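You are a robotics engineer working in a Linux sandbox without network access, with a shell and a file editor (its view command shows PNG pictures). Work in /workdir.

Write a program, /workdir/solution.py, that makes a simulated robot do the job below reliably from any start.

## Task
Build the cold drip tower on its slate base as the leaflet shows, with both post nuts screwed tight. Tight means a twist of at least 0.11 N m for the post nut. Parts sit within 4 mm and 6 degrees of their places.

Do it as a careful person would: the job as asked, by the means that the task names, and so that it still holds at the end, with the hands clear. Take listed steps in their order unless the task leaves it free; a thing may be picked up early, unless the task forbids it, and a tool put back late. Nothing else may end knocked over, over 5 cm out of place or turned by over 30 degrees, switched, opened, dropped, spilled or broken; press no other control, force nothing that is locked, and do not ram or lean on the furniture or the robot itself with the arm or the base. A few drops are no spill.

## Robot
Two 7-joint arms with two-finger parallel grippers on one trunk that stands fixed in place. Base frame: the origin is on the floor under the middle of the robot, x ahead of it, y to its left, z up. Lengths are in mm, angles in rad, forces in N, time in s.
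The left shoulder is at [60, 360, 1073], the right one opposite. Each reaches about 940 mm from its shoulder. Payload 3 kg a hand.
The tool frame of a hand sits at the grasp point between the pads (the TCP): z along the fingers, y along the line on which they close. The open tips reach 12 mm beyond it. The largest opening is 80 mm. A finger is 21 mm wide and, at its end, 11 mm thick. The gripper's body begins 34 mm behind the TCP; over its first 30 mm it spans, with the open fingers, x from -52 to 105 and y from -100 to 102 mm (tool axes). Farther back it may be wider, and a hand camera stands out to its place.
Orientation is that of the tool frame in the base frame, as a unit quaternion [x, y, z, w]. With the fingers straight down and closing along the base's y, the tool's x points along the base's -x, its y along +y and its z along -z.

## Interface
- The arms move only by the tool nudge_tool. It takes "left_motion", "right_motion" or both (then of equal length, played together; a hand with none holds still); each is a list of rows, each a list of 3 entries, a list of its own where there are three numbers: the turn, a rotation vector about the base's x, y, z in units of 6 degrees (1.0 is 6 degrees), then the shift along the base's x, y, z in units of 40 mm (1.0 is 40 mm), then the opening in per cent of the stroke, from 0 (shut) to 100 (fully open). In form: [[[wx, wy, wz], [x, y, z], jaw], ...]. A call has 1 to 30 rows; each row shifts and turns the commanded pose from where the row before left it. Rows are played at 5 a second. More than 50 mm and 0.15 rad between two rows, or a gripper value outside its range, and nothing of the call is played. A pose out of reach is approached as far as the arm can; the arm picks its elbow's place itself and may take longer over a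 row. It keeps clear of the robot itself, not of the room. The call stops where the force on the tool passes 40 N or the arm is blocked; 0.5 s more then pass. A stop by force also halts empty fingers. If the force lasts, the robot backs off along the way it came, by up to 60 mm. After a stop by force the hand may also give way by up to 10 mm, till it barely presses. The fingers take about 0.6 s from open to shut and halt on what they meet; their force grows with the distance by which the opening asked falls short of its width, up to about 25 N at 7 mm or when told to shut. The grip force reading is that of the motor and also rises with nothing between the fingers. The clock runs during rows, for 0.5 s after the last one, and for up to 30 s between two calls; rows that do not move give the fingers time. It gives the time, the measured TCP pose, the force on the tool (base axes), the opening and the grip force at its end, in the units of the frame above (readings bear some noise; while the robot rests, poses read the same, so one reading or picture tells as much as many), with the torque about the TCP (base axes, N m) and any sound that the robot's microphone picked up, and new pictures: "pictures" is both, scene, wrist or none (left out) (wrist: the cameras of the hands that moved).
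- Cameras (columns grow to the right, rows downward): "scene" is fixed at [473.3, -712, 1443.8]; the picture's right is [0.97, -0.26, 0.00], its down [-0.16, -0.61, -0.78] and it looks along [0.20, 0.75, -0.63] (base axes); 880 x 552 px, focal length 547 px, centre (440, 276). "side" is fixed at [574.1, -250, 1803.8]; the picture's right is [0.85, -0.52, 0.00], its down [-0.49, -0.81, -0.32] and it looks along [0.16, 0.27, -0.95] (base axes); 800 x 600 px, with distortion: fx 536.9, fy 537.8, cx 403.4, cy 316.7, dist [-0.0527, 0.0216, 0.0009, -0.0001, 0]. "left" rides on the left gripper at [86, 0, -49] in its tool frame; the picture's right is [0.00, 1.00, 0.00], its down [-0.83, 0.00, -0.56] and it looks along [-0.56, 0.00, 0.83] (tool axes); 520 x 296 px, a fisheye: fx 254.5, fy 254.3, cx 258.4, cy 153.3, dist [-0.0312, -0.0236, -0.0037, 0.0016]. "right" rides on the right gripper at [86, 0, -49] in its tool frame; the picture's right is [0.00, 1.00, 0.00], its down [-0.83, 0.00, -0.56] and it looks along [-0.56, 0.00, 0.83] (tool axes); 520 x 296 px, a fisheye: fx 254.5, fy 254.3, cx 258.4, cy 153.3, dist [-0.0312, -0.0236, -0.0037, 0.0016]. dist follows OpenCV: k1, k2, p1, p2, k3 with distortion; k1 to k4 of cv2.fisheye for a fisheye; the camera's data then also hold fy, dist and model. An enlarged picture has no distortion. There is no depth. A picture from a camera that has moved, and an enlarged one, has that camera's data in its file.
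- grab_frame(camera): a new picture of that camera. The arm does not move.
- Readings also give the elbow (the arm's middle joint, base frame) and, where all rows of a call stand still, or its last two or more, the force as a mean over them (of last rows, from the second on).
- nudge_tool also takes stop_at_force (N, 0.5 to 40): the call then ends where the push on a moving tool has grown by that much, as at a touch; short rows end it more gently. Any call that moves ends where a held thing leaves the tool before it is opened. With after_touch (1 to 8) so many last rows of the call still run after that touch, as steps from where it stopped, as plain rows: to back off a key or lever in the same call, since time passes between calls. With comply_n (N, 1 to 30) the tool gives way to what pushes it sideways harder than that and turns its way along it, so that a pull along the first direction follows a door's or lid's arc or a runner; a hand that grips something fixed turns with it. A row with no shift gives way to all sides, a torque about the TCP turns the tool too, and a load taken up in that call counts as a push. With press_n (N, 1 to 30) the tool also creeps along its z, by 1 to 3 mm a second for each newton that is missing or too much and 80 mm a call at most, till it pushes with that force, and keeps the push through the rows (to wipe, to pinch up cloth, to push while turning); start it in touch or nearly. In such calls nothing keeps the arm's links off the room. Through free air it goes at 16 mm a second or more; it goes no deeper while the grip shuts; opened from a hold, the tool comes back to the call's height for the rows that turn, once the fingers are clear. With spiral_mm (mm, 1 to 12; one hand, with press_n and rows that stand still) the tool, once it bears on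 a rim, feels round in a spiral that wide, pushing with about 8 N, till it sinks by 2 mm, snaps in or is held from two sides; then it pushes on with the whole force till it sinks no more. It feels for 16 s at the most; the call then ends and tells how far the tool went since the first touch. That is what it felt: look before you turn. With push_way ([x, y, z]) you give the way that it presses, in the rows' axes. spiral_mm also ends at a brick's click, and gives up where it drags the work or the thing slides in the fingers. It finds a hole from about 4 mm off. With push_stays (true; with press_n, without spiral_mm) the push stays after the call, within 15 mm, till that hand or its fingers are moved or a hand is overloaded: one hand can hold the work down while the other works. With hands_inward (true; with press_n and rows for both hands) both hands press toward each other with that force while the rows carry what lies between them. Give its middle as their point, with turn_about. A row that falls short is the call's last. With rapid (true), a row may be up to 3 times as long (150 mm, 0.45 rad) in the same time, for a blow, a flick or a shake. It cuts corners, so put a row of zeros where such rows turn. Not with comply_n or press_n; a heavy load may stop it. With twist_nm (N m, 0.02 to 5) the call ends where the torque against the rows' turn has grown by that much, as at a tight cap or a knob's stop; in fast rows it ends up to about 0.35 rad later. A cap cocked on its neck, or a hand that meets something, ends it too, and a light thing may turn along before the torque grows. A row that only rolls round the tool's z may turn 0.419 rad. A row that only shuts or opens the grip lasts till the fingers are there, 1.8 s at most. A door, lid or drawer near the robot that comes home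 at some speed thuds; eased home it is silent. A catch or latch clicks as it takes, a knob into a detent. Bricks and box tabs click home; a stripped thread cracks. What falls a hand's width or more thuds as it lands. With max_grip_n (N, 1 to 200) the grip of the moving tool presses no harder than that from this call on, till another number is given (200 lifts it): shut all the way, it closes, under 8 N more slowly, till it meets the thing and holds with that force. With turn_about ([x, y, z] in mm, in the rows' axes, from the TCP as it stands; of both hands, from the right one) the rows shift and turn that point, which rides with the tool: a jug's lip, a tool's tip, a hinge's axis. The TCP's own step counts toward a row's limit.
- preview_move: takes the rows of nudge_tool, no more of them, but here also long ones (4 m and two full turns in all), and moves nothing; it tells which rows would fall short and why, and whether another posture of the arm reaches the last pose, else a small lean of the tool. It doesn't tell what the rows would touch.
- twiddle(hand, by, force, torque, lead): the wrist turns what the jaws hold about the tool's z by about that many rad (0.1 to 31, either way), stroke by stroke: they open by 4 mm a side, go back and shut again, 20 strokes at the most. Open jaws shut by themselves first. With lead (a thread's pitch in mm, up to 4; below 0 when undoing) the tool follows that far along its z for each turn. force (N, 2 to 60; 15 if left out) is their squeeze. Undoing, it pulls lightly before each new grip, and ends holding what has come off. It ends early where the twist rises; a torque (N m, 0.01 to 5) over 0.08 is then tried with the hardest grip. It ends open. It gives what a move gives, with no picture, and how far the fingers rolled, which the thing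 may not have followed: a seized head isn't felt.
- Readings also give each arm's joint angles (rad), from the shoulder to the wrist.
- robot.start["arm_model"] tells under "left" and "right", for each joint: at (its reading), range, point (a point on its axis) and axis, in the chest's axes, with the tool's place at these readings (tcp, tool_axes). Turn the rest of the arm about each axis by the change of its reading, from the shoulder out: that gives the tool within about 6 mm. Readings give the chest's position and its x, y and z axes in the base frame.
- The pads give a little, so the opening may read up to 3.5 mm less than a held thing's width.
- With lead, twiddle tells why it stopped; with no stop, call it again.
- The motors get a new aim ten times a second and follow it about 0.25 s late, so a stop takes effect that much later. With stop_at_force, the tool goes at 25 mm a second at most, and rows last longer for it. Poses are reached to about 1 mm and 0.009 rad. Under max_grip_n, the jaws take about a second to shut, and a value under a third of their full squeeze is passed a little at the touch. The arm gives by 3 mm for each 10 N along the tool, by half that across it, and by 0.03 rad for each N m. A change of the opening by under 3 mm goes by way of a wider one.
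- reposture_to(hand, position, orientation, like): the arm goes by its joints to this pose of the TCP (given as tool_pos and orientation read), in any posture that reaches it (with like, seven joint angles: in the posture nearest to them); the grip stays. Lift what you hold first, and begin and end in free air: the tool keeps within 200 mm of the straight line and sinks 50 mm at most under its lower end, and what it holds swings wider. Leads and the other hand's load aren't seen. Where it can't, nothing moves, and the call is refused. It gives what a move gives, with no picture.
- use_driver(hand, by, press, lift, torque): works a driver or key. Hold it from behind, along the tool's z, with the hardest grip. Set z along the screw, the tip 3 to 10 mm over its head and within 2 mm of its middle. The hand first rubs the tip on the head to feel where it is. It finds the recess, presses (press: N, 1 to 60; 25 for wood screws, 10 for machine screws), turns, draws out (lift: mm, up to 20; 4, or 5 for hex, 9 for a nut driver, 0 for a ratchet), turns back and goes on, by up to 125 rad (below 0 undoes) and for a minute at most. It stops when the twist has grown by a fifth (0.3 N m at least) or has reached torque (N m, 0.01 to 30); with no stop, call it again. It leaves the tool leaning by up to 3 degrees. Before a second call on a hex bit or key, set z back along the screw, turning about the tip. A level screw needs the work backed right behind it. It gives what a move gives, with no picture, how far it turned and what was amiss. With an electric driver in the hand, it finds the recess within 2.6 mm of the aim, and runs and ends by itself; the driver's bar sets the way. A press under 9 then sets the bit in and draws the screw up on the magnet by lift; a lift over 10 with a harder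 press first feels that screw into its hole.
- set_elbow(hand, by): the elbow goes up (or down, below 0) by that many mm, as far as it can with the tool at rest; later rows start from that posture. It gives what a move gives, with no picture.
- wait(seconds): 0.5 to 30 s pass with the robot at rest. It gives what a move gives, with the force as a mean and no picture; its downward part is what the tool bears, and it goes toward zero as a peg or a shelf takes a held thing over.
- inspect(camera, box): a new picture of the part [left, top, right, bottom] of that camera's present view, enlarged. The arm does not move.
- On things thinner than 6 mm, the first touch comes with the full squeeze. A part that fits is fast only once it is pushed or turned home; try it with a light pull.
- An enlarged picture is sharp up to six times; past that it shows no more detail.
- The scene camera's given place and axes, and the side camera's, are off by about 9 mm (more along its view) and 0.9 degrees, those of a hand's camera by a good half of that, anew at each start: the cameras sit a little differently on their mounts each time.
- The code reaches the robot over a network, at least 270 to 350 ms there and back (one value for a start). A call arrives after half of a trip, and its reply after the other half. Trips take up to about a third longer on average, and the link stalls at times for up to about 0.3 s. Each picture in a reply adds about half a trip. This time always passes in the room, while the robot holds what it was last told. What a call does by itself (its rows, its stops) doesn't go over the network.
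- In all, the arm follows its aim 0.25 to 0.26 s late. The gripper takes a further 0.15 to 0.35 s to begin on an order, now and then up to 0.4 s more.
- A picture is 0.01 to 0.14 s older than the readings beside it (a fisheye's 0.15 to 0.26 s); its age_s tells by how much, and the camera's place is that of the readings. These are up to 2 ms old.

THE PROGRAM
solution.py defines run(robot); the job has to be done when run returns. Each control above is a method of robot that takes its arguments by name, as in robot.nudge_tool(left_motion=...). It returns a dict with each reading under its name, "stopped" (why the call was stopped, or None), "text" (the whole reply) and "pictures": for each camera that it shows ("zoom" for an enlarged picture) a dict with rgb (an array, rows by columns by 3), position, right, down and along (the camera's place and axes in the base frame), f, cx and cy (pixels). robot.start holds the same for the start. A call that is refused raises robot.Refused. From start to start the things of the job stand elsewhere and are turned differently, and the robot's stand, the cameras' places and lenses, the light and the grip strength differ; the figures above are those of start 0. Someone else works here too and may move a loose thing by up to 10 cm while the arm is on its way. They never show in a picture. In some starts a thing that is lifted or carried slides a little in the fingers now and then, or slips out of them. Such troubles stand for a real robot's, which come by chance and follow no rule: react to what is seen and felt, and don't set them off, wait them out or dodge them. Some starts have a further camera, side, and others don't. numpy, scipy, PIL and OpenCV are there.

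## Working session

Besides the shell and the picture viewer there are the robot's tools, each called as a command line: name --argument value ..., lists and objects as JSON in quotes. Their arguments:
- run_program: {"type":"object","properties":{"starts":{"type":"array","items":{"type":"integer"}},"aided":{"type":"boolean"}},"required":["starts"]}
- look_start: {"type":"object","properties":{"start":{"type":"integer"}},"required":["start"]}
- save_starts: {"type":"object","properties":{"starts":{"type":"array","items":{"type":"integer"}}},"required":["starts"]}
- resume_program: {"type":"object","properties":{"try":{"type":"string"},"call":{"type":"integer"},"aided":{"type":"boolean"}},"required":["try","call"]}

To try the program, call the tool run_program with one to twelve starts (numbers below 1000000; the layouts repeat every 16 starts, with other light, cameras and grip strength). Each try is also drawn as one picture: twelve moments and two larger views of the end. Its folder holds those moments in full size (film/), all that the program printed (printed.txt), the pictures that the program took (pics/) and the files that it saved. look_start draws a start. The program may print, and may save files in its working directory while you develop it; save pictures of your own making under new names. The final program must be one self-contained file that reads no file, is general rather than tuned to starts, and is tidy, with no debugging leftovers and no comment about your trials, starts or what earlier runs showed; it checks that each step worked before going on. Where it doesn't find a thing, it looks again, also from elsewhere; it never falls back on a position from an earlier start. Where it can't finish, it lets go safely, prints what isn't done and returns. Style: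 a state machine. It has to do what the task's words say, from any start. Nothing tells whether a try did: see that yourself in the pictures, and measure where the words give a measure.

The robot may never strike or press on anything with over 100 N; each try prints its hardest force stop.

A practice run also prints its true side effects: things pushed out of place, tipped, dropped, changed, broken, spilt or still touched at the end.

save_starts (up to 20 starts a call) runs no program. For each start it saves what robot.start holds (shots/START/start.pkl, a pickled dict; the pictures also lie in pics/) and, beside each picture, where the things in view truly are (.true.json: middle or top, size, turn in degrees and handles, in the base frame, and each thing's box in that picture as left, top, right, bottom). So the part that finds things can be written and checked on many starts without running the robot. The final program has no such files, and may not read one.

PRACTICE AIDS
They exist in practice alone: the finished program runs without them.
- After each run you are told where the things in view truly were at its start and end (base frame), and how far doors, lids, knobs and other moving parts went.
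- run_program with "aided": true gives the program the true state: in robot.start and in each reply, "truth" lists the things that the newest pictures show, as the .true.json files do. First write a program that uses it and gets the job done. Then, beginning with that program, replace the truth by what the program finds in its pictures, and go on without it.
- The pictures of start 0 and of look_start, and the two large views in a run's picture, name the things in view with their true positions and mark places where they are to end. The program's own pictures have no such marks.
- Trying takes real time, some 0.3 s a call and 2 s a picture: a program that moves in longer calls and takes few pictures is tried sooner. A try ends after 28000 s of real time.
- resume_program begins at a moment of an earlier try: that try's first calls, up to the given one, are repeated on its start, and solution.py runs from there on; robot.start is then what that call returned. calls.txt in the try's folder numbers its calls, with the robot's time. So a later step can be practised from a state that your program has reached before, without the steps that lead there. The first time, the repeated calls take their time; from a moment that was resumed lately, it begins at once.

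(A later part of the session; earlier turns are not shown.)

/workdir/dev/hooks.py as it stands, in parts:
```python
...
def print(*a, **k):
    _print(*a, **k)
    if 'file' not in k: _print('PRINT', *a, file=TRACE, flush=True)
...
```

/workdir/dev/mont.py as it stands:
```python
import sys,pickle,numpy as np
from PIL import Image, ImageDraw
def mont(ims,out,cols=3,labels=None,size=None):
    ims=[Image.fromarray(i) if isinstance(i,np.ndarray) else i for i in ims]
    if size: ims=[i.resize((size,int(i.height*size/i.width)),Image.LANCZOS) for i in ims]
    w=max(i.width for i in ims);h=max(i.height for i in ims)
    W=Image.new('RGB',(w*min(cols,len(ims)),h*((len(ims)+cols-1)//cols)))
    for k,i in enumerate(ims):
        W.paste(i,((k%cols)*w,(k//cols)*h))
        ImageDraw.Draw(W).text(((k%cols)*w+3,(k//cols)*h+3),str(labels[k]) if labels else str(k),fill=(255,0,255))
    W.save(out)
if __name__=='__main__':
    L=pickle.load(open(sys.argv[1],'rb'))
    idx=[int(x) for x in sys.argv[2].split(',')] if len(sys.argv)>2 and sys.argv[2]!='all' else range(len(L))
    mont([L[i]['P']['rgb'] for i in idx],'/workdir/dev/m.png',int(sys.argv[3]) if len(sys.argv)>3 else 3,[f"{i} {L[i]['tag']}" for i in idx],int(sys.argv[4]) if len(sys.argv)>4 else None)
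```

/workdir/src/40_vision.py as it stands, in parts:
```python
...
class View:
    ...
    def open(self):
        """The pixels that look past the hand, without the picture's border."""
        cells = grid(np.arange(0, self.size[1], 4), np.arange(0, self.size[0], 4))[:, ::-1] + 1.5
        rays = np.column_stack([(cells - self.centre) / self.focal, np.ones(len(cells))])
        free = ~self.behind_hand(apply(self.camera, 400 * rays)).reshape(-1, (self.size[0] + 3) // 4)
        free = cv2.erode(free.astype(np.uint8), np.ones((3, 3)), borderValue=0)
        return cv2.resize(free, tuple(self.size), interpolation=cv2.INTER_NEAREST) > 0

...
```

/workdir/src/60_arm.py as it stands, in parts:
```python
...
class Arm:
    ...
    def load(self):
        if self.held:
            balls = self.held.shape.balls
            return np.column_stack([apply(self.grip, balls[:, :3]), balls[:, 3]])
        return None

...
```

```bash
cd /workdir && cat src/80_builder.py; cat dev/hooks.py dev/resume.py dev/x3.py dev/build.py
```

```text
# -------------------------------------------------------------------------------- state machine

SETBACKS_ALLOWED = 14
NUT_PITCH, NUT_TORQUE = 1.25, 0.2


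class Builder:
    """The state machine. Each state is a method that returns the next state, or None at the end."""

    def __init__(self, robot):
        self.robot, self.room = robot, Room()
        self.arms = [Arm(robot, name, self.room) for name in ("left", "right")]
        self.scout = Scout(self.arms, self.room)
        self.seated = {}
        self.vetted = []
        self.job = None
        self.setbacks = 0

    def run(self):
        state = self.get_ready
        while state:
            try:
                state = state()
            except (Trouble, self.robot.Refused) as trouble:
                print(f"{state.__name__}: {trouble}")
                self.setbacks += 1
                state = self.recover if self.setbacks <= SETBACKS_ALLOWED else None
        for step in LEAFLET:
            if step not in self.seated:
                print("not done:", step.kind)

    # Finding things

    def get_ready(self):
        for arm in self.arms:
            arm.go(arm.rest, last=8.0)
        self.scout.find_base()
        self.scout.calibrate()
        self.scout.survey()
        return self.choose

    def loose(self, kind):
        return [thing for thing in self.room.things if thing.kind == kind and thing not in self.seated.values()]

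    def choose(self):
        todo = [step for step in LEAFLET if step not in self.seated]
        if not todo:
            return self.finish
        if set(self.scout.missing()) - {"ring"}:
            self.scout.survey(again=True)
        if set(self.scout.missing()) - {"ring"}:
            raise Trouble(f"not to be seen: {self.scout.missing()}")
        self.job = next_job(self.arms, self.room, self.seated, self.vetted)
        if not self.job:
            raise Trouble(f"the {todo[0].kind} is out of reach")
        return self.approach

    # Fetching

    def sight(self, reach):
        """Finds the job's thing where it stands before the open hand; the pick follows it."""
        job = self.job
        view = job.arm.look_at(job.thing, border=reach + 5)
        standing = lean(job.thing.pose) < 4 * DEG
        spread = [2, 2, 0.3, 0.004, 0.004, 0.03] if standing else [2, 2, 1, 0.05, 0.05, 0.05]
        found, share = locate([view], job.thing, [reach, reach, 0, 0, 0, 0], spread, self.room.things)
        if credit([view], found, share) < 0.35:
            return False
        job.pick = found.pose @ inverse(job.thing.pose) @ job.pick
        job.thing.pose = found.pose
        return True

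    def approach(self):
        job, arm = self.job, self.job.arm
        self.scout.make_way(arm)
        arm.opening = opening_for(job.thing.kind)
        arm.travel(drawn_back(job.pick))
        if not self.sight(8):
            return self.seek
        arm.go(drawn_back(job.pick, STAND_OFF - 10))
        return self.grasp

    def seek(self):
        thing = self.job.thing
        self.room.things.remove(thing)
        self.scout.look_round(thing.middle, 150)
        return self.choose

    def grasp(self):
        job, arm = self.job, self.job.arm
        if arm.feel(spot(drawn_back(job.pick, 6)) - spot(arm.aim), 6, step=4):
            raise Trouble(f"the hand met something over the {job.thing.kind}")
        if not self.sight(4):
            raise Trouble(f"the {job.thing.kind} is not between the fingers")
        if arm.steer(job.pick, force=6):
            raise Trouble(f"the hand met something at the {job.thing.kind}")
        arm.set_jaws(0)
        if abs(arm.gap + 1.5 - HOLDS[job.thing.kind][1]) > 3.5:
            raise Trouble(f"the fingers closed to {arm.gap} mm on the {job.thing.kind}")
        arm.hold(job.thing)
        self.gauge(arm.look_at(job.thing), spot(job.thing.pose)[2])
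        return self.lift

    def lift(self):
        arm = self.job.arm
        if arm.feel(HOLDS[arm.held.kind][2] * UP, 15, step=5):
            raise Trouble(f"the {arm.held.kind} does not come up")
        self.gauge(arm.look_at(arm.held))
        return self.carry

    def gauge(self, view, height=None):
        """Measures how the held thing sits in the fingers; height is that of its foot, where it is known."""
        arm = self.job.arm
        side = arm.tool[:3, 1]
        axes = np.column_stack([np.cross(side, unit(across(UP, side))), side, unit(across(UP, side))])
        free, share = locate([view], arm.held, [4, 1, 4, 0, 0.06, 0], [4, 1, 4, 0.01, 0.05, 0.01], self.room.things,
                             spot(arm.tool), axes)
        if height is not None:
            arm.held.pose = shifted(arm.held.pose, (height - spot(arm.held.pose)[2]) * UP)
        found, share = locate([view], arm.held, [3, 1, 0, 0, 0.03, 0], [2, 1, 0, 0.01, 0.02, 0.01], self.room.things,
                              spot(arm.tool), axes)
        if share < 0.3:
            raise Trouble(f"the {arm.held.kind} is not to be seen in the fingers")
        arm.held.pose = found.pose
        arm.hold(arm.held)

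    def carry(self):
        job, arm = self.job, self.job.arm
        poses, costs = stance_costs(arm, Thing(job.thing.kind, job.target), inverse(arm.grip)[None],
                                    self.room.without(job.thing), HOVER + job.entry)
        if not np.isfinite(costs.min()):
            raise Trouble(f"the {job.thing.kind} can't be set down as it is held")
        pose = poses[0, costs.argmin()]
        job.target = pose @ arm.grip
        arm.travel(shifted(pose, (HOVER + job.entry) * UP))
        return self.align

    # Seating

    def size_up(self, height=None):
        """Measures the held thing and its seat in one picture."""
        job, arm = self.job, self.job.arm
        supports = [self.seated[LEAFLET[k]] for k in job.step.supports] or [self.room.base] if job.step else []
        mouth = box_around(spot(job.target, job.entry), [job.thing.shape.radius + 12] * 2 + [15])
        view = arm.look(np.vstack([mouth, apply(arm.held.pose, arm.held.shape.hull(5))]))
        self.gauge(view, height)
        for support in supports:
            found, share = locate([view], support, [2, 2, 0, 0, 0, 0], [1, 1, 0, 0, 0, 0], self.room.things)
            if share > 0.35:
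                support.pose = found.pose
        if job.step:
            job.target = seat(self.room.base, job.step, supports, job.target)

    def hover(self, gap):
        job, arm = self.job, self.job.arm
        if arm.steer(shifted(job.target, (job.entry + gap) * UP) @ inverse(arm.grip), force=6):
            raise Trouble(f"the {job.thing.kind} met something over its seat")

    def align(self):
        for gap in (12, 4):
            self.size_up()
            self.hover(gap)
        return self.insert

    def shortfall(self):
        return spot(self.job.thing.pose)[2] - spot(self.job.target)[2]

    def insert(self):
        job, arm = self.job, self.job.arm
        for _ in range(3):
            arm.feel(-(self.shortfall() + 4) * UP, 5, step=1.5)
            if job.step and job.step.kind == "nut":
                return self.screw
            if self.shortfall() < 2:
                return self.release
            if self.shortfall() > job.entry - 2:
                self.size_up(spot(job.target, job.entry)[2])
                arm.feel(3 * UP, 10)
                self.hover(3)
            else:
                arm.feel(-(self.shortfall() + 4) * UP, 12, step=1.5)
                if self.shortfall() < 2:
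                    return self.release
                arm.play(np.array([arm.aim] * 3), press_n=10, spiral_mm=3, push_way=[0, 0, -1])
        raise Trouble(f"the {job.thing.kind} stays {self.shortfall():.1f} mm over its seat")

    def screw(self):
        arm = self.job.arm
        for _ in range(4):
            reply = self.robot.twiddle(hand=arm.name, by=31, lead=NUT_PITCH, torque=NUT_TORQUE, force=15)
            arm.read(reply)
            arm.aim = arm.tool
            print(reply["text"])
            if reply["stopped"]:
                break
        return self.release

    def release(self):
        job, arm = self.job, self.job.arm
        arm.held = None
        arm.set_jaws(opening_for(job.thing.kind))
        job.thing.pose = job.target
        arm.go(drawn_back(arm.aim))
        return self.verify

    def verify(self):
        job, arm = self.job, self.job.arm
        view = arm.look_at(job.thing)
        found, share = locate([view], job.thing, [3, 3, 0, 0, 0, 0], [2, 2, 1, 0.02, 0.02, 0.02], self.room.things)
        if job.step:
            self.seated[job.step] = job.thing
        return self.choose

    def recover(self):
        return None

    def finish(self):
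        self.scout.make_way(None)
        return None


def run(robot):
    Builder(robot).run()
import pickle, time, os, traceback
np.set_printoptions(precision=1, suppress=True, linewidth=220)
LOG = []; TAG = {'tag': '', 'n': 0, 'clock': 0, 'truth': {}}; TRACE = open('trace.txt', 'w')
def tr(*a):
    print(*a, file=TRACE, flush=True)
_print = print
def print(*a, **k):
    _print(*a, **k)
    if 'file' not in k: _print('PRINT', *a, file=TRACE, flush=True)
class Spy:
    def __init__(s, r): s.r = r; s.start = r.start; s.Refused = r.Refused
    def __getattr__(s, name):
        f = getattr(s.r, name)
        def call(**k):
            TAG['n'] += 1
            r = f(**k)
            TAG['clock'] = r.get('clock', TAG['clock'])
            if r.get('truth'):
                T = r['truth']; TAG['truth'] = T.get('things', T) if isinstance(T, dict) else T
            if name not in ('inspect', 'grab_frame'):
                h = k.get('hand') or ('left' if 'left_motion' in k else 'right')
                opt = {a: b for a, b in k.items() if 'motion' not in a}
                extra = [l for l in r['text'].splitlines() if not l.startswith(('left_', 'right_', 'chest', 'clock', 'left joints', 'right joints'))]
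                q = r[h + '_joint angles']
                if abs(q[2]) > 0.6 or abs(q[4]) > 1.5: extra.append(f"Q {q} ypr={np.degrees(Rotation.from_matrix(Rotation.from_quat(r[h+'_orientation']).as_matrix() @ DOWNWARD).as_euler('ZXY'))}")
                if opt or extra:
                    tr(f"    #{TAG['n']} {name} {opt} p={r[h+'_tool_pos']} F={r[h+'_wrist_force']} M={r[h+'_moment']} gap={r[h+'_finger_gap']}", ' | '.join(extra).replace('the force on the tool changed by as much as was asked; the commanded pose now lies on the row\'s line, as far along as the tool got', 'FORCE')[:420])
            return r
        return call
_look = Arm.look_at_box
def _logged(self, box):
    v = _look(self, box)
    LOG.append(dict(tag=TAG['tag'], arm=self.name, f=v.focal, c=v.centre + .5, stated=v.stated, mount=v.mount, tool=v.tool, gap=v.gap, truth=TAG['truth'],
                    things=[(t.kind, t.pose.copy()) for t in self.room.things], held=self.room.things.index(self.held) if self.held else None,
                    png=cv2.imencode('.png', v.rgb)[1].tobytes()))
    v.index = len(LOG) - 1
    return v
Arm.look_at_box = _logged
_locate = locate
def locate(views, thing, *a, **k):
    f, s = _locate(views, thing, *a, **k)
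    if TAG['tag'].split()[0] not in ('get_ready', 'choose', 'seek'):
        e = LOG[views[0].index]; e.setdefault('found', []).append((f.kind, f.pose, s))
        tr(f"    v{views[0].index} {thing.kind} share={s:.2f} credit={credit(views, f, s):.2f} d={spot(f.pose) - spot(thing.pose)} at={spot(f.pose)} lean={f.pose[:2, 2] / DEG}")
    return f, s
_search = search
def search(views, kind, room, places, others, upright=True, count=4):
    t0 = time.process_time(); F = _search(views, kind, room, places, others, upright, count)
    tr(f"    search {kind} up={upright} n={len(places)} v{views[0].index}..{views[-1].index} {time.process_time() - t0:.0f}s", [(t.middle.round().astype(int).tolist(), round(float(c), 2)) for t, c in F[:4]])
    return F
_credit_confirm = Scout.confirm
def _confirm(self, g):
    t = _credit_confirm(self, g); tr(f"    confirm {g.kind} {g.middle} v{len(LOG) - 1} ->", t and (t.middle, round(lean(t.pose) / DEG))); return t
Scout.confirm = _confirm
def _wrap(name):
    f = getattr(Builder, name)
    def g(self, *a, **k):
        j = self.job
        TAG['tag'] = name + (' ' + j.thing.kind if j else '')
        tr(f"{TAG['tag']} #{TAG['n']} t={TAG['clock']} cpu={time.process_time():.0f}" + (f" {j.arm.name} cost={j.cost:.0f} step={j.step and LEAFLET.index(j.step)} from={j.thing.middle} tilt={lean(j.pick) / DEG - 180:.0f}" if name == 'approach' else '')
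           + (f" short={self.shortfall():.2f} tool={j.arm.limb.state(j.arm.tool)[3:] / DEG}" if name in ('insert', 'release', 'screw') else ''))
        if name in ('insert', 'screw', 'approach', 'release'):
            SNAP[TAG['n']] = snapshot(self)
        return f(self, *a, **k)
    g.__name__ = name; setattr(Builder, name, g)
SNAP = {}
def snapshot(b):
    T = b.room.things; ix = lambda t: T.index(t) if t in T else None; j = b.job
    st = b.robot.start
    return dict(start=dict(arm_model=st['arm_model'], pictures={h: {k: v for k, v in st['pictures'][h].items() if k != 'rgb'} for h in ('left', 'right')}), lag=[(a.lag.copy(), a.misreading.copy()) for a in b.arms], state=TAG['tag'].split()[0], things=[(t.kind, t.pose.copy()) for t in T], seated={LEAFLET.index(s): ix(t) for s, t in b.seated.items()}, vetted=[ix(t) for t in b.vetted if t in T],
                arms=[(a.mount.copy(), a.aim.copy(), a.opening, ix(a.held), a.grip, a.eye) for a in b.arms],
                job=(ix(j.thing), j.target.copy(), j.step and LEAFLET.index(j.step), b.arms.index(j.arm), j.pick.copy(), j.cost))
def restore(b, S):
    T = b.room.things = [Thing(k, np.array(p)) for k, p in S['things']]; b.room.base = T[0]
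    b.seated = {LEAFLET[k]: T[i] for k, i in S['seated'].items()}; b.vetted = [T[i] for i in S['vetted']]
    for a, (m, aim, op, h, g, eye) in zip(b.arms, S['arms']):
        a.mount[:] = m; a.aim = np.array(aim); a.opening = op; a.held = None if h is None else T[h]; a.grip = None if g is None else np.array(g); a.eye = np.array(eye); a.lag, a.misreading = S.get('lag', [[np.zeros(3)] * 2] * 2)[b.arms.index(a)] + np.zeros((2, 3))
        if a.held: a.held.pose = a.tool @ a.grip
    i, tg, st, ai, pk, c = S['job']; b.job = Job(T[i], np.array(tg), None if st is None else LEAFLET[st], b.arms[ai], np.array(pk), c)
for _n in 'get_ready choose approach seek grasp lift carry align insert screw release verify recover finish reseat review'.split():
    if hasattr(Builder, _n): _wrap(_n)
def run(robot):
    try:
        spy = Spy(robot)
        if 'RESUME' in globals():
            spy.start = dict(robot.wait(seconds=0.5)); spy.start.update(RESUME['start']); RESUME['n'] += 1
            for p in spy.start['pictures'].values(): p['rgb'] = np.zeros((296, 520, 3))
        b = Builder(spy)
        if 'RESUME' in globals():
            restore(b, RESUME); TAG['n'] = RESUME['n']; nxt = globals().get('EXPERIMENT') and (lambda: EXPERIMENT(b)) or getattr(b, RESUME['state'])
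            b.get_ready = lambda: nxt
            TAG['tag'] = 'resume'
        b.run()
    except Exception:
        tr(traceback.format_exc()); raise
    finally:
        pickle.dump(LOG, open('log.pkl', 'wb')); pickle.dump(SNAP, open('snap.pkl', 'wb')); tr('END', TAG['n'], TAG['clock'], time.process_time())
# usage: resume.py run_prefix call [experiment.py]  -> builds solution.py that resumes from that snapshot
import sys,pickle,glob,subprocess,numpy as np
d=glob.glob(f'/workdir/runs/{sys.argv[1]}*')[0]; S=pickle.load(open(d+'/snap.pkl','rb'))
if len(sys.argv)<3: print([(n,s['state'],s['things'][s['job'][0]][0]) for n,s in S.items()]); sys.exit()
n=int(sys.argv[2]); s=S[n]; s['n']=n
if 'start' not in s:
    st=pickle.load(open(f"/workdir/shots/{d.split('start')[1]}/start.pkl",'rb'))
    s['start']=dict(arm_model=st['arm_model'],pictures={h:{k:v for k,v in st['pictures'][h].items() if k!='rgb'} for h in('left','right')})
def lit(x):
    if isinstance(x,np.ndarray): return x.tolist()
    if isinstance(x,np.generic): return x.item()
    if isinstance(x,dict): return {lit(k):lit(v) for k,v in x.items()}
    if isinstance(x,(list,tuple)): return [lit(v) for v in x]
    return x
open('/workdir/dev/_resume.py','w').write('RESUME = '+repr(lit(s))+'\n')
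subprocess.run(['python3','/workdir/dev/build.py','/workdir/dev/hooks.py','/workdir/dev/_resume.py']+sys.argv[3:]); print(d.split('/')[-1],n,s['state'])
def EXPERIMENT(b):
    for a in b.arms:
        a.aim=a.tool; a.opening=80; tr(a.name,spot(a.tool),a.gap); a.set_jaws(80)
    for s,t in b.seated.items(): t.pose=nominal(b.room.base,s)
    a=b.arms[0]; a.go(shifted(a.aim,50*UP)); a.travel(a.rest)
    b.screw=lambda: nutexp(b)
    return b.choose
def nutexp(b):
    a=b.job.arm; TAG['tag']='exp'; P=spot(b.job.target); tr('NUTEXP',TAG['n'])
    def T(l):
        b.robot.grab_frame(camera=a.name)
        tr('>>',l,'z',round(spot(a.tool)[2],1),[(t['name'][:6],t['centre'],t['yaw'],t['tilt']) for t in TAG['truth'] if t['name'] in('post nut','pale post','dark post') and abs(t['centre'][1]-P[1])<10])
    def roll(ang,step=.15,**k):
        n=int(np.ceil(abs(ang)/step)); return a.play(frame(spot(a.aim),a.aim[:3,:3]@turn(np.outer(np.arange(1,n+1)/n*ang,UP))),**k)
    T('start')
    a.held=None; a.set_jaws(36); T('open')
    a.steer(shifted(a.aim,(1056.5-spot(a.tool)[2])*UP),20)
    roll(-2,.3); a.set_jaws(0); T('shut')
    roll(1); T('free 1')
    roll(1); T('free 1')
    roll(1,press_n=4); T('press4')
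    roll(1,press_n=10); T('press10')
    a.set_jaws(36); T('open'); a.steer(shifted(a.aim,(1056.5-spot(a.tool)[2])*UP),20); roll(-4,.3); a.set_jaws(0); T('shut')
    roll(1,press_n=10); T('press10')
    roll(1,press_n=20); T('press20')
    roll(1,press_n=28); T('press28')
    roll(1); T('free')
    a.feel(5*UP,8,step=.5); T('pull')
import sys,glob
src=''.join(open(f).read() for f in sorted(glob.glob('/workdir/src/*.py')))
for extra in sys.argv[1:]: src+='\n\n'+open(extra).read()
open('/workdir/solution.py','w').write(src); compile(src,'solution.py','exec'); print(len(src.splitlines()),'lines')
```

View /workdir/runs/003_start10/leaf.png

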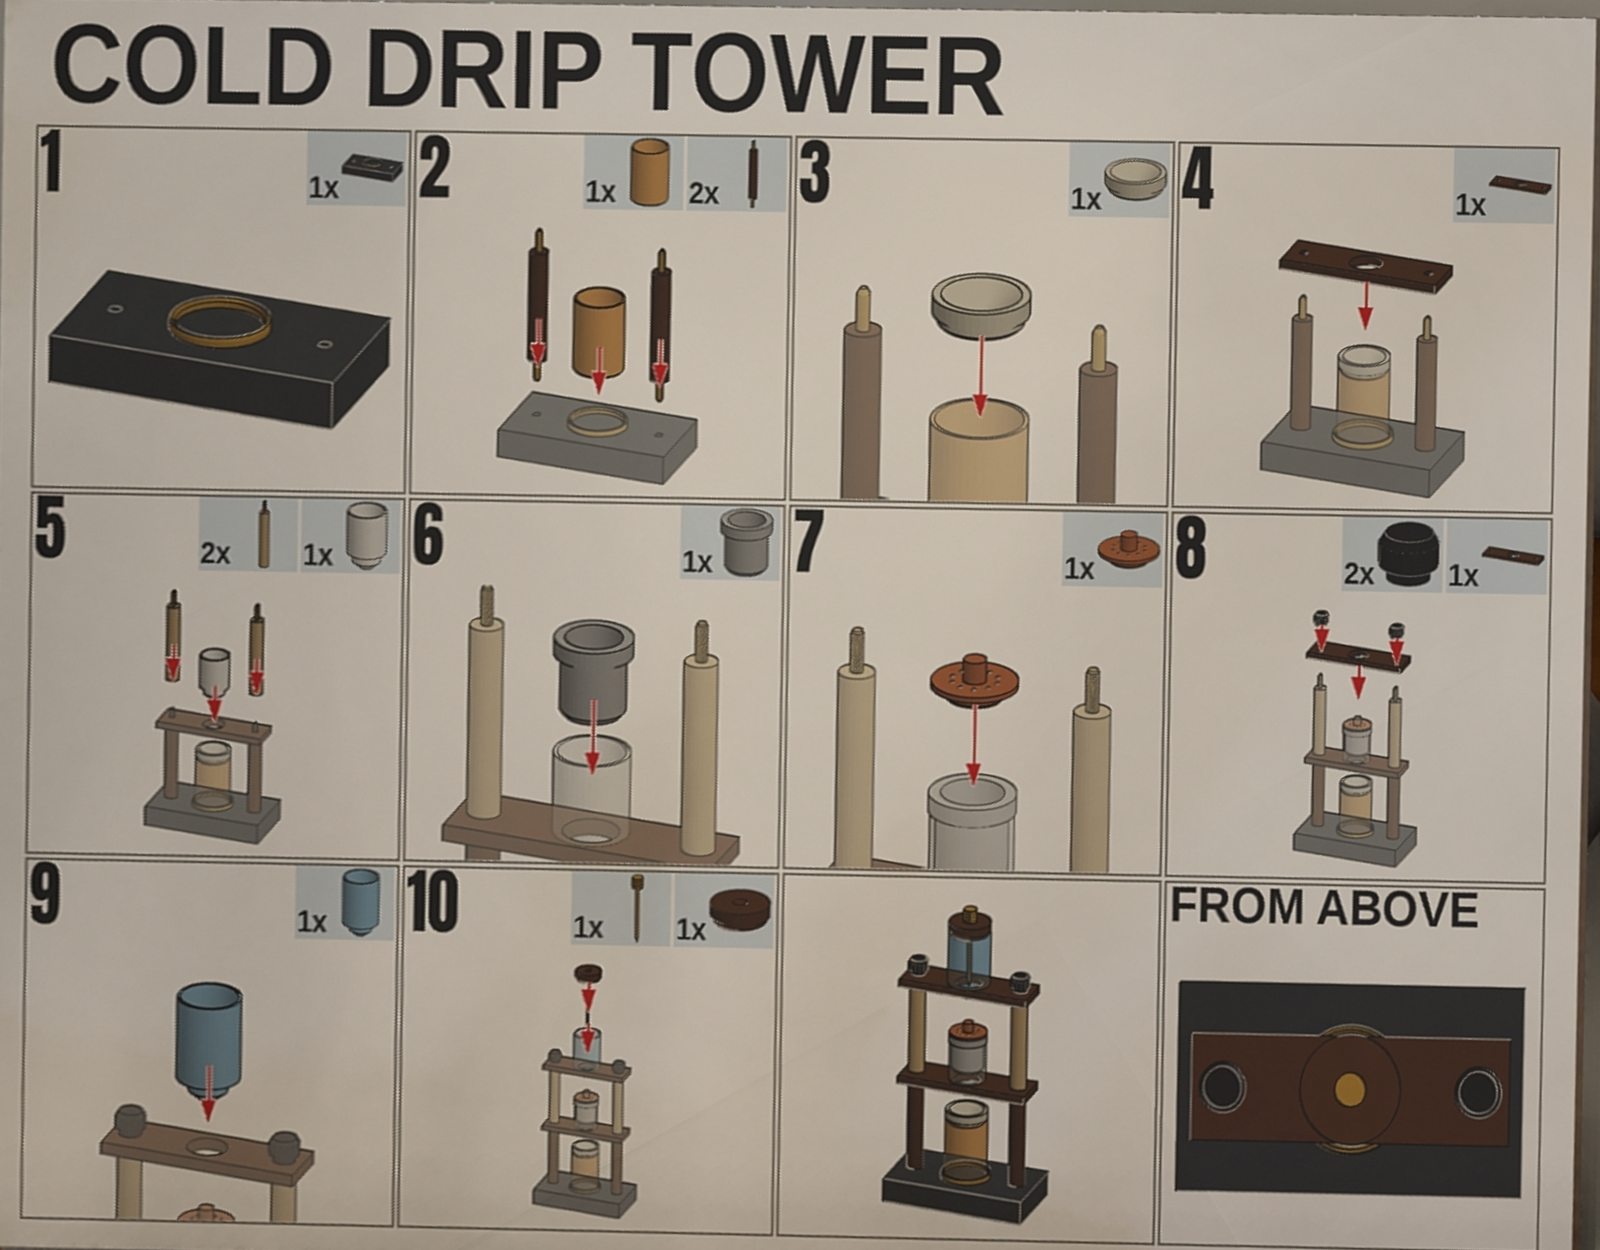

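```bash
cd /workdir && ls runs; cat runs/017*/trace.txt | tail -50 | cut -c1-330; ls runs/017*; cat dev/vis.py dev/show.py dev/tr.sh /tmp/ed.py
```

```text
002_start0
003_start10
004_start0
005_start0
006_start0
007_start3
008_start19
008_start3
009_start0
009_start1
009_start2
009_start3
009_start4
009_start5
009_start6
009_start7
010_start10
010_start11
010_start12
010_start13
010_start14
010_start15
010_start8
010_start9
011_start3
011_start5
012_start3
013_start3
014_start5
015_start3
015_start4
015_start5
015_start9
016_start9
017_start9
    #361 nudge_tool {} p=[661.0, 37.9, 1093.9] F=[1.3, -0.3, -0.1] M=[-0.03, 0.01, 0.0] gap=25.2 Q [2.826, -0.784, -1.916, 1.368, -0.721, 1.504, 0.208] ypr=[-37.6  -0.3   1.5]
align nut #361 t=1070.4 cpu=15
    v12 nut share=0.77 credit=0.67 d=[ 0.9 -0.6 -0.9] at=[ 662.3   37.3 1077. ] lean=[ 1.  -0.7]
    v12 nut share=0.61 credit=0.53 d=[ 0.1 -0.  -0. ] at=[ 661.5   37.8 1077.9] lean=[ 0.4 -0.2]
    v12 base share=0.00 credit=0.00 d=[-2. -2.  0.] at=[662.5 -41.4 748.5] lean=[0. 0.]
    #363 nudge_tool {'stop_at_force': 6} p=[663.7, 34.7, 1076.2] F=[-1.1, 0.7, 0.5] M=[-0.02, 0.01, -0.02] gap=25.2 Q [2.822, -0.803, -1.925, 1.395, -0.74, 1.463, 0.211] ypr=[-38.1  -0.2   0.9]
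    v13 nut share=0.77 credit=0.68 d=[ 0.8 -0.5 -0.9] at=[ 665.2   34.3 1059.7] lean=[ 0.5 -0.4]
    v13 nut share=0.61 credit=0.54 d=[-0.   0.1 -0. ] at=[ 664.4   34.9 1060.6] lean=[ 0.1 -0.1]
    v13 base share=0.00 credit=0.00 d=[-2. -2.  0.] at=[662.5 -41.4 748.5] lean=[0. 0.]
    #365 nudge_tool {'stop_at_force': 6} p=[663.8, 34.6, 1069.1] F=[-0.3, 0.6, 0.3] M=[-0.01, 0.02, -0.03] gap=25.2 Q [2.82, -0.808, -1.929, 1.407, -0.745, 1.449, 0.223] ypr=[-37.6  -0.2   0.9]
insert nut #365 t=1076.5 cpu=16 short=18.84 tool=[-37.6  -0.2   0.9]
    #366 nudge_tool {'stop_at_force': 5} p=[664.3, 34.1, 1059.2] F=[0.8, 0.5, 0.2] M=[-0.03, -0.05, -0.03] gap=25.2 stopped in row 10 (left hand): FORCE | Q [2.817, -0.817, -1.932, 1.424, -0.756, 1.428, 0.23] ypr=[-37.6  -0.1   0.8]
NUTEXP 366
>> start z 1059.3 [('dark p', [665.0, 34.0, 837.0], -106.0, 0), ('pale p', [665.0, 34.0, 977.0], -92.0, 1), ('post n', [666.0, 33.0, 1052.0], 172.0, 1)]
    #368 nudge_tool {} p=[664.0, 34.6, 1059.2] F=[-0.6, 0.7, -0.3] M=[0.02, 0.03, 0.06] gap=36.1 Q [2.815, -0.817, -1.932, 1.426, -0.754, 1.428, 0.23] ypr=[-37.6  -0.1   0.8]
>> open z 1059.3 [('dark p', [665.0, 34.0, 837.0], -106.0, 0), ('pale p', [664.0, 35.0, 977.0], -91.0, 0), ('post n', [664.0, 34.0, 1051.0], 172.0, 0)]
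    #370 nudge_tool {'stop_at_force': 20} p=[666.4, 31.5, 1052.8] F=[-0.5, 0.2, 0.4] M=[0.01, 0.02, -0.03] gap=36.1 Q [2.831, -0.829, -1.943, 1.415, -0.763, 1.424, 0.232] ypr=[-37.6  -0.2   0.9]
    #371 nudge_tool {} p=[665.4, 34.0, 1052.7] F=[-0.2, 1.1, 0.1] M=[-0.03, 0.0, -0.01] gap=36.1 left hand out of reach, approached as far as the arm can: row 7 (row 7: joint 1, 7 at its end (1 is at the shoulder); short by 2.0 mm and 0.122 rad) | Q [2.855, -0.763, -2.026, 1.435, -0.675, 1.377, 2.077] ypr=[70.3  0.9  0.2]
    #372 nudge_tool {} p=[665.4, 33.8, 1053.1] F=[0.0, -0.8, 0.6] M=[-0.02, -0.03, -0.01] gap=25.4 Q [2.854, -0.763, -2.026, 1.435, -0.675, 1.377, 2.072] ypr=[70.   0.9  0.3]
>> shut z 1053.2 [('dark p', [665.0, 34.0, 837.0], -106.0, 0), ('pale p', [665.0, 34.0, 977.0], -91.0, 1), ('post n', [666.0, 34.0, 1052.0], 172.0, 1)]
    #374 nudge_tool {} p=[666.0, 33.9, 1053.2] F=[-0.8, 0.7, -0.6] M=[0.0, 0.02, -0.01] gap=25.4 Q [2.803, -0.871, -1.883, 1.417, -0.813, 1.449, 1.131] ypr=[12.7  0.4  0.8]
>> free 1 z 1053.3 [('dark p', [665.0, 34.0, 837.0], -106.0, 0), ('pale p', [666.0, 34.0, 977.0], -148.0, 0), ('post n', [666.0, 34.0, 1051.0], 115.0, 0)]
    #376 nudge_tool {} p=[665.6, 33.1, 1053.2] F=[0.5, 0.8, -0.3] M=[0.0, 0.04, 0.0] gap=25.4 Q [2.782, -0.965, -1.773, 1.403, -0.937, 1.522, 0.182] ypr=[-44.4   0.2   1.1]
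>> free 1 z 1053.3 [('dark p', [665.0, 34.0, 837.0], -106.0, 0), ('pale p', [665.0, 33.0, 977.0], 155.0, 1), ('post n', [666.0, 33.0, 1052.0], 58.0, 1)]
    #378 nudge_tool {'press_n': 4} p=[665.8, 33.4, 1053.0] F=[-0.3, 1.0, 5.2] M=[0.02, -0.02, -0.01] gap=25.4 Q [2.761, -1.047, -1.681, 1.403, -1.04, 1.573, -0.791] ypr=[-102.1   -0.4    0.6]
>> press4 z 1053.1 [('dark p', [665.0, 34.0, 837.0], -106.0, 0), ('pale p', [665.0, 33.0, 977.0], 146.0, 1), ('post n', [666.0, 33.0, 1051.0], 0.0, 1)]
    #380 nudge_tool {'press_n': 10} p=[665.5, 32.6, 1052.7] F=[-0.4, -0.9, 8.6] M=[-0.15, -0.02, 0.02] gap=25.4 Q [2.756, -1.117, -1.609, 1.4, -1.122, 1.621, -1.761] ypr=[-159.1   -0.5    0.2]
>> press10 z 1052.8 [('dark p', [665.0, 34.0, 837.0], -106.0, 0), ('pale p', [665.0, 33.0, 977.0], 146.0, 1), ('post n', [665.0, 32.0, 1051.0], -57.0, 1)]
    #382 nudge_tool {} p=[665.4, 32.7, 1052.8] F=[-0.4, -0.3, 0.4] M=[0.01, 0.03, 0.02] gap=35.5 Q [2.756, -1.115, -1.609, 1.401, -1.121, 1.621, -1.761] ypr=[-159.2   -0.5    0.2]
>> open z 1052.9 [('dark p', [665.0, 34.0, 837.0], -106.0, 0), ('pale p', [664.0, 34.0, 977.0], 146.0, 0), ('post n', [664.0, 34.0, 1051.0], -57.0, 0)]
    #384 nudge_tool {'stop_at_force': 20} p=[668.8, 30.8, 1048.6] F=[0.7, 0.3, 0.6] M=[0.03, 0.0, -0.01] gap=35.5 Q [2.777, -1.121, -1.623, 1.375, -1.121, 1.632, -1.77] ypr=[-159.3   -1.2   -0.2]
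    #385 nudge_tool {} p=[668.9, 32.1, 1048.0] F=[0.9, -0.1, -0.5] M=[-0.02, 0.0, 0.03] gap=35.5 Q [2.861, -0.764, -2.035, 1.445, -0.7, 1.354, 2.068] ypr=[69.1 -0.4 -0.7]
    #386 nudge_tool {} p=[668.7, 31.7, 1048.1] F=[0.6, 0.8, 0.4] M=[-0.01, 0.0, 0.04] gap=25.3 Q [2.861, -0.763, -2.035, 1.445, -0.7, 1.353, 2.07] ypr=[69.2 -0.4 -0.7]
>> shut z 1048.2 [('dark p', [665.0, 34.0, 837.0], -106.0, 0), ('pale p', [666.0, 33.0, 977.0], 148.0, 2), ('post n', [669.0, 32.0, 1051.0], -55.0, 2)]
    #388 nudge_tool {'press_n': 10} p=[668.5, 31.4, 1047.7] F=[0.3, 0.3, 9.7] M=[-0.02, 0.08, 0.03] gap=25.3 Q [2.793, -0.871, -1.885, 1.443, -0.831, 1.405, 1.127] ypr=[11.9 -0.6 -0.5]
>> press10 z 1047.8 [('dark p', [665.0, 34.0, 837.0], -106.0, 1), ('pale p', [667.0, 33.0, 977.0], 144.0, 2), ('post n', [669.0, 32.0, 1051.0], -112.0, 2)]
    #390 nudge_tool {'press_n': 20} p=[667.9, 30.3, 1046.7] F=[-0.3, -0.6, 19.1] M=[-0.07, 0.06, -0.01] gap=25.3 Q [2.761, -0.963, -1.775, 1.443, -0.958, 1.463, 0.178] ypr=[-45.4   0.9  -1. ]
>> press20 z 1046.8 [('dark p', [665.0, 34.0, 837.0], -106.0, 0), ('pale p', [667.0, 33.0, 977.0], 143.0, 2), ('post n', [668.0, 31.0, 1051.0], -168.0, 2)]
    #392 nudge_tool {'press_n': 28} p=[669.5, 31.9, 1046.7] F=[1.5, 2.7, 27.5] M=[-0.16, -0.08, 0.54] gap=25.4 Q [2.744, -1.045, -1.689, 1.44, -1.059, 1.513, -0.775] ypr=[-101.8    1.9    0.2]
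>> press28 z 1046.8 [('dark p', [666.0, 33.0, 837.0], -108.0, 1), ('pale p', [669.0, 32.0, 977.0], 133.0, 1), ('post n', [669.0, 31.0, 1051.0], 136.0, 1)]
    #394 nudge_tool {} p=[671.0, 31.6, 1047.1] F=[3.4, 2.2, 28.9] M=[-0.63, -0.48, 0.66] gap=25.6 Q [2.723, -1.108, -1.62, 1.461, -1.154, 1.536, -1.735] ypr=[-158.5    1.9    3.1]
>> free z 1047.2 [('dark p', [666.0, 33.0, 837.0], -107.0, 1), ('pale p', [668.0, 32.0, 977.0], 133.0, 1), ('post n', [669.0, 31.0, 1050.0], 82.0, 1)]
    #396 nudge_tool {'stop_at_force': 8} p=[670.5, 32.0, 1047.2] F=[4.5, 1.7, 18.8] M=[-0.67, -0.51, 0.66] gap=25.6 Q [2.723, -1.107, -1.62, 1.461, -1.152, 1.539, -1.735] ypr=[-158.6    1.7    2.9]
>> pull z 1047.3 [('dark p', [665.0, 33.0, 837.0], -106.0, 0), ('pale p', [667.0, 32.0, 977.0], 134.0, 1), ('post n', [668.0, 31.0, 1050.0], 82.0, 1)]
PRINT not done: nut
PRINT not done: nut
PRINT not done: tank
PRINT not done: lid
PRINT not done: needle
END 397 1121.9 16.507985528
calls.txt
film
film.png
log.pkl
pics
printed.txt
snap.pkl
solution.py
trace.txt
import glob,pickle,sys,time,json
for f in sorted(glob.glob('/workdir/src/*.py')): exec(compile(open(f).read(),f,'exec'))
sys.path.insert(0,'/workdir/dev')
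from mont import mont
np.set_printoptions(precision=2,suppress=True,linewidth=170)
def mkview(l,mount=None):
    if 'png' in l:
        s=l['stated']; P=dict(rgb=cv2.imdecode(np.frombuffer(l['png'],np.uint8),1),f=l['f'],cx=l['c'][0],cy=l['c'][1],position=s[:3,3],right=s[:3,0],down=s[:3,1],along=s[:3,2])
        return View(P,l['mount'] if mount is None else mount,l['tool'],l['gap'])
    h=l['tag'].split('@')[1]; st=l['st']
    tool=frame(st[h+'_tool_pos'],Rotation.from_quat(st[h+'_orientation']).as_matrix())
    return View(l['P'],np.eye(4) if mount is None else mount,tool,st[h+'_finger_gap'])
def draw(view,things,others=(),z=1,gamma=0.8,apart=5):
    im=cv2.resize((255*(view.rgb/255.)**gamma).astype(np.uint8),None,fx=z,fy=z,interpolation=cv2.INTER_CUBIC)
    for t in things:
        for u in outline(view,t,others,apart)[1]:
            u=np.round((u+0.5)*z-0.5).astype(int); im[u[1]:u[1]+(1 if z>1 else 2),u[0]:u[0]+2]=(0,255,0)
    return im
KIND={'dark post':'dark post','pale post':'pale post','tower shelf':'shelf','amber carafe':'carafe','carafe funnel':'funnel','brew glass':'glass','coffee basket':'basket','copper spreader':'spreader','blue water tank':'tank','tank lid':'lid','drip needle':'needle','post nut':'nut'}
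Y0={0:10,1:60,2:-40,3:10,4:10,5:-40,6:-90,7:10,8:-140,9:-40,10:-40,11:-90,12:60,13:-40,14:10,15:-40}
def truth(s):
    T={}
    for f in glob.glob(f'/workdir/shots/{s%16}/pics/*.true.json'):
        d=json.load(open(f)); d=d.get('things',d) if isinstance(d,dict) else d
        for t in d: T[(t['name'],tuple(t['centre']))]=t
    return [Thing(KIND[t['name']],frame([*t['centre'][:2],t['foot_top_z'][0]],turn(UP*np.pi/2))) for t in T.values()]
exec(open('/workdir/dev/vis.py').read())
# usage: show.py run idx,idx [cols] [raw]
L=pickle.load(open(glob.glob(f'/workdir/runs/{sys.argv[1]}*')[0]+'/log.pkl','rb'))
idx=[int(x) for x in sys.argv[2].split(',')]; ims=[]; lab=[]
for i in idx:
    l=L[i]; v=mkview(l); T=[Thing(k,p) for k,p in l['things']]
    F=[Thing(k,p) for k,p,s in l.get('found',[])]
    O=[t for t in T if not any(t.kind==f.kind and norm(t.middle-f.middle)<15 for f in F)]+F
    mode=sys.argv[4] if len(sys.argv)>4 else ''
    if mode!='raw': ims.append(draw(v,O if mode=='all' else F,O,apart=7)); lab.append(f"{i} {l['tag']}")
    if mode in('raw','both'): ims.append(draw(v,[])); lab.append(f"{i} {l['tag']}")
mont(ims,'/workdir/dev/m.png',int(sys.argv[3]) if len(sys.argv)>3 else 3,lab)
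#!/bin/bash
# usage: tr.sh run from_regex nlines [width]
awk -v p="$2" -v n="$3" '!f && $0~p {f=1} f && n-- >0' /workdir/runs/$1*/trace.txt | grep -v "not done" | sed -e "s/nudge_tool //; s/'stop_at_force': //; s/(left hand)//; s/(right hand)//; s/  */ /g; s/share=/s/; s/credit=/c/; s/stopped in row/STOP/" | cut -c1-${4:-150}
def sub(f,a,b):
    f='/workdir/'+f; s=open(f).read(); assert a in s,(f,a); open(f,'w').write(s.replace(a,b,1))
def between(f,a,b,new):
    f='/workdir/'+f; s=open(f).read(); i=s.index(a); j=s.index(b,i+1) if b else len(s); open(f,'w').write(s[:i]+new+s[j:])
```

```bash
cd /workdir && python3 -c "
import pickle,numpy as np
st=pickle.load(open('shots/9/start.pkl','rb'))
for h in('left','right'):
    for k,v in st['arm_model'][h].items(): print(h,k,v)
"; head -c 900 shots/9/pics/000_scene.true.json; echo; head -30 runs/017*/trace.txt | cut -c1-220; tail -5 runs/017*/calls.txt
```

```text
left at [0.38345, -0.1042, 0.09338, 2.14222, 0.01082, 1.10305, 0.47141]
left range [[-2.86234, 2.86234], [-1.72788, 1.72788], [-2.86234, 2.86234], [0.10472, 3.03687], [-2.86234, 2.86234], [-0.57596, 3.12414], [-3.64774, 2.07694]]
left point [[60.0, 360.0, 0.0], [60.0, 360.0, 0.0], [29.5, 372.3, 314.3], [102.4, 334.6, 322.8], [440.5, 161.2, 223.4], [440.5, 161.2, 223.4], [518.9, 121.2, 116.4]]
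left axis [[0.0, 0.0, -1.0], [0.3742, 0.9274, 0.0], [0.0965, -0.0389, -0.9946], [0.4586, 0.8886, 0.0097], [-0.7952, 0.4055, 0.4508], [0.4542, 0.8909, 0.0], [-0.0001, 0.0, 1.0]]
left slides [False, False, False, False, False, False, False]
left tcp [518.9, 121.2, 16.4]
left tool_axes [[-1.0, 0.0001, -0.0001], [0.0001, 1.0, 0.0], [0.0001, 0.0, -1.0]]
right at [0.14172, -0.27716, 0.15097, 2.32007, 0.04643, 1.09624, 0.26581]
right range [[-2.86234, 2.86234], [-1.72788, 1.72788], [-2.86234, 2.86234], [0.10472, 3.03687], [-2.86234, 2.86234], [-0.57596, 3.12414], [-3.64774, 2.07694]]
right point [[60.0, -360.0, 0.0], [60.0, -360.0, 0.0], [-25.6, -372.2, 303.9], [50.3, -348.8, 326.3], [415.2, -245.5, 224.1], [415.2, -245.5, 224.1], [500.1, -222.4, 117.1]]
right axis [[0.0, 0.0, 1.0], [-0.1413, 0.99, 0.0], [-0.2709, -0.0387, 0.9618], [-0.283, 0.9583, -0.0412], [0.8582, 0.2338, -0.457], [-0.2628, 0.9649, 0.0001], [-0.0001, 0.0001, -1.0]]
right slides [False, False, False, False, False, False, False]
right tcp [500.1, -222.3, 17.1]
right tool_axes [[-1.0, 0.0, 0.0001], [0.0, 1.0, 0.0001], [-0.0001, 0.0001, -1.0]]
{"time_s": 0.0, "things": [{"name": "dark post", "centre": [825.0, 285.0, 831.0], "size": [22.0, 22.0, 166.0], "yaw": -90.0, "tilt": 0, "foot_top_z": [748.0, 914.0], "box": [273, 367, 298, 453]}, {"name": "pale post", "centre": [745.0, 285.0, 819.0], "size": [22.0, 22.0, 142.0], "yaw": -90.0, "tilt": 0, "foot_top_z": [748.0, 890.0], "box": [333, 387, 354, 473]}, {"name": "tower shelf", "centre": [825.0, 85.0, 763.0], "size": [184.0, 56.0, 10.0], "yaw": -90.0, "tilt": 0, "foot_top_z": [758.0, 768.0], "box": [296, 332, 361, 408]}, {"name": "dark post", "centre": [825.0, -365.0, 831.0], "size": [22.0, 22.0, 166.0], "yaw": -90.0, "tilt": 0, "foot_top_z": [748.0, 914.0], "box":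 [382, 174, 394, 239]}, {"name": "pale post", "centre": [745.0, -365.0, 819.0], "size": [22.0, 22.0, 142.0], "yaw": -90.0, "tilt": 0, "foot_top_z": [748.0, 890.0], "box": [420, 188, 431, 252]}, {"name": "tower shelf", "
left [ 665.5   39.9 1064.5] 0.0
    #306 nudge_tool {} p=[665.6, 39.9, 1064.5] F=[0.3, 0.2, 0.1] M=[-0.01, -0.02, -0.02] gap=79.7 Q [0.991, 0.536, -0.66, 1.447, 0.333, 1.293, -0.365] ypr=[-38.1  -0.4   1.1]
right [ 400.5 -480.4 1081.1] 34.2
    #308 nudge_tool {} p=[665.4, 40.3, 1113.7] F=[0.2, -0.1, 1.2] M=[-0.04, -0.01, 0.02] gap=79.7 Q [0.995, 0.525, -0.696, 1.342, 0.333, 1.412, -0.358] ypr=[-38.1  -0.4   1.1]
    #309 nudge_tool {} p=[399.7, 479.7, 1079.6] F=[0.4, 0.4, 0.0] M=[0.04, 0.03, -0.01] gap=79.7 Q [0.562, -0.852, -0.77, 2.587, -0.585, 1.292, 0.166] ypr=[-0.2  0.5 -0.1]
choose shelf #309 t=914.8 cpu=1
approach shelf #309 t=914.8 cpu=3 left cost=12 step=10 from=[824.7  85.8 763.5] tilt=-22
    #310 nudge_tool {} p=[824.7, 130.2, 960.0] F=[-0.3, 0.4, -0.4] M=[-0.02, 0.02, -0.01] gap=75.8 Q [2.857, -1.192, -2.08, 0.958, -0.613, 1.23, -1.136] ypr=[-90.1   0.1 -22.1]
    #311 nudge_tool {} p=[824.6, 129.7, 828.9] F=[0.5, 0.3, 0.3] M=[-0.04, 0.01, -0.02] gap=75.8 Q [2.864, -1.391, -2.1, 0.963, -0.733, 1.079, -1.157] ypr=[-90.1   0.1 -22.1]
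    #312 nudge_tool {} p=[530.6, 417.1, 1025.9] F=[-0.1, 0.6, 0.4] M=[-0.08, 0.0, -0.07] gap=75.8 Q [1.101, -0.569, -1.189, 2.423, -0.588, 0.93, -0.244] ypr=[-31.3   0.2  -6.7]
    #313 nudge_tool {} p=[399.3, 479.7, 1079.5] F=[-0.9, 0.7, 0.2] M=[-0.02, 0.01, 0.02] gap=75.8 Q [0.581, -0.862, -0.785, 2.581, -0.595, 1.306, 0.18] ypr=[-0.1  0.2  0.1]
    #314 nudge_tool {} p=[824.1, 130.5, 959.6] F=[-0.2, 1.1, 0.4] M=[0.01, -0.01, 0.02] gap=75.8 Q [2.845, -1.203, -2.056, 0.969, -0.637, 1.232, -1.129] ypr=[-90.2   0.  -22.2]
    #315 nudge_tool {} p=[824.4, 129.9, 828.8] F=[-0.2, -0.1, 0.0] M=[0.04, -0.01, 0.02] gap=75.8 Q [2.864, -1.382, -2.114, 0.969, -0.716, 1.07, -1.164] ypr=[-90.2   0.2 -22.2]
    v0 shelf share=0.96 credit=0.90 d=[ 0.2 -0.4 -0.2] at=[824.9  85.4 758.3] lean=[ 0. -0.]
    #317 nudge_tool {} p=[825.0, 126.5, 819.0] F=[-0.4, 0.4, 0.2] M=[-0.01, -0.03, 0.0] gap=75.8 Q [2.857, -1.449, -2.026, 0.941, -0.827, 1.094, -1.14] ypr=[-90.1   0.2 -22.2]
grasp shelf #317 t=948.0 cpu=3
    #318 nudge_tool {'stop_at_force': 6} p=[824.0, 114.5, 785.7] F=[-0.4, 0.5, 0.8] M=[-0.03, 0.01, -0.01] gap=75.8 left hand out of reach, approached as far as the arm can: row 11 (row 11: joint 1, 2 at its end (1 is at
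    v1 shelf share=0.96 credit=0.78 d=[ 0.1 -0.4  0.1] at=[825.   84.9 758.4] lean=[ 0. -0.]
    #320 nudge_tool {'stop_at_force': 6} p=[822.6, 111.3, 780.8] F=[0.7, 0.6, -0.6] M=[0.0, 0.01, -0.01] gap=75.8 left hand out of reach, approached as far as the arm can: row 4 (row 4: joint 1, 2 at its end (1 is at the
    #321 nudge_tool {} p=[822.2, 110.9, 781.0] F=[0.0, -0.5, 0.1] M=[0.03, -0.04, 0.0] gap=55.0 Q [2.857, -1.709, -1.665, 0.864, -1.279, 1.199, -1.077] ypr=[-90.2   0.6 -22.1]
    v2 shelf share=0.88 credit=0.70 d=[-1.7 -1.4 -0. ] at=[823.1  83.6 758.1] lean=[0.3 0.3]
    v2 shelf share=0.85 credit=0.68 d=[-1.6 -0.9  0.1] at=[823.2  84.1 758.3] lean=[0.2 0.1]
lift shelf #322 t=956.1 cpu=4
    #323 nudge_tool {'stop_at_force': 15} p=[822.6, 111.7, 816.0] F=[0.0, 0.1, -1.5] M=[0.01, 0.01, -0.01] gap=55.0 Q [2.836, -1.581, -1.796, 0.923, -1.107, 1.171, -1.066] ypr=[-90.1   0.8 -21.9]
    v3 shelf share=0.96 credit=0.78 d=[-0.6  0.2  0.1] at=[823.2  84.8 793.4] lean=[ 0.3 -0.1]
    v3 shelf share=0.94 credit=0.76 d=[-0.5  0.  -0. ] at=[823.2  84.5 793.3] lean=[ 0.2 -0. ]
carry shelf #325 t=959.2 cpu=5
    #326 nudge_tool {} p=[660.8, -5.2, 1105.1] F=[0.7, 0.6, 0.1] M=[0.02, 0.0, -0.04] gap=55.0 Q [2.625, -1.143, -1.52, 1.522, -0.963, 1.292, -0.572] ypr=[-90.4   1.7 -22.3]
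    #327 nudge_tool {} p=[396.3, 486.5, 1087.6] F=[-0.2, 0.2, -0.2] M=[-0.01, -0.02, 0.01] gap=55.0 Q [0.946, -1.26, -0.949, 2.525, -0.904, 1.642, 0.452] ypr=[-0.1  0.8 -0.3]
    #328 nudge_tool {} p=[654.4, -0.6, 1110.8] F=[0.3, 0.4, -0.4] M=[0.02, -0.02, 0.0] gap=55.0 Q [2.595, -1.098, -1.531, 1.557, -0.92, 1.269, -0.555] ypr=[-89.1   1.4 -22.1]
431 1116.1 s grab_frame
432 1118.6 s nudge_tool
433 1118.9 s grab_frame
434 1121.9 s nudge_tool
435 1122.3 s grab_frame
```

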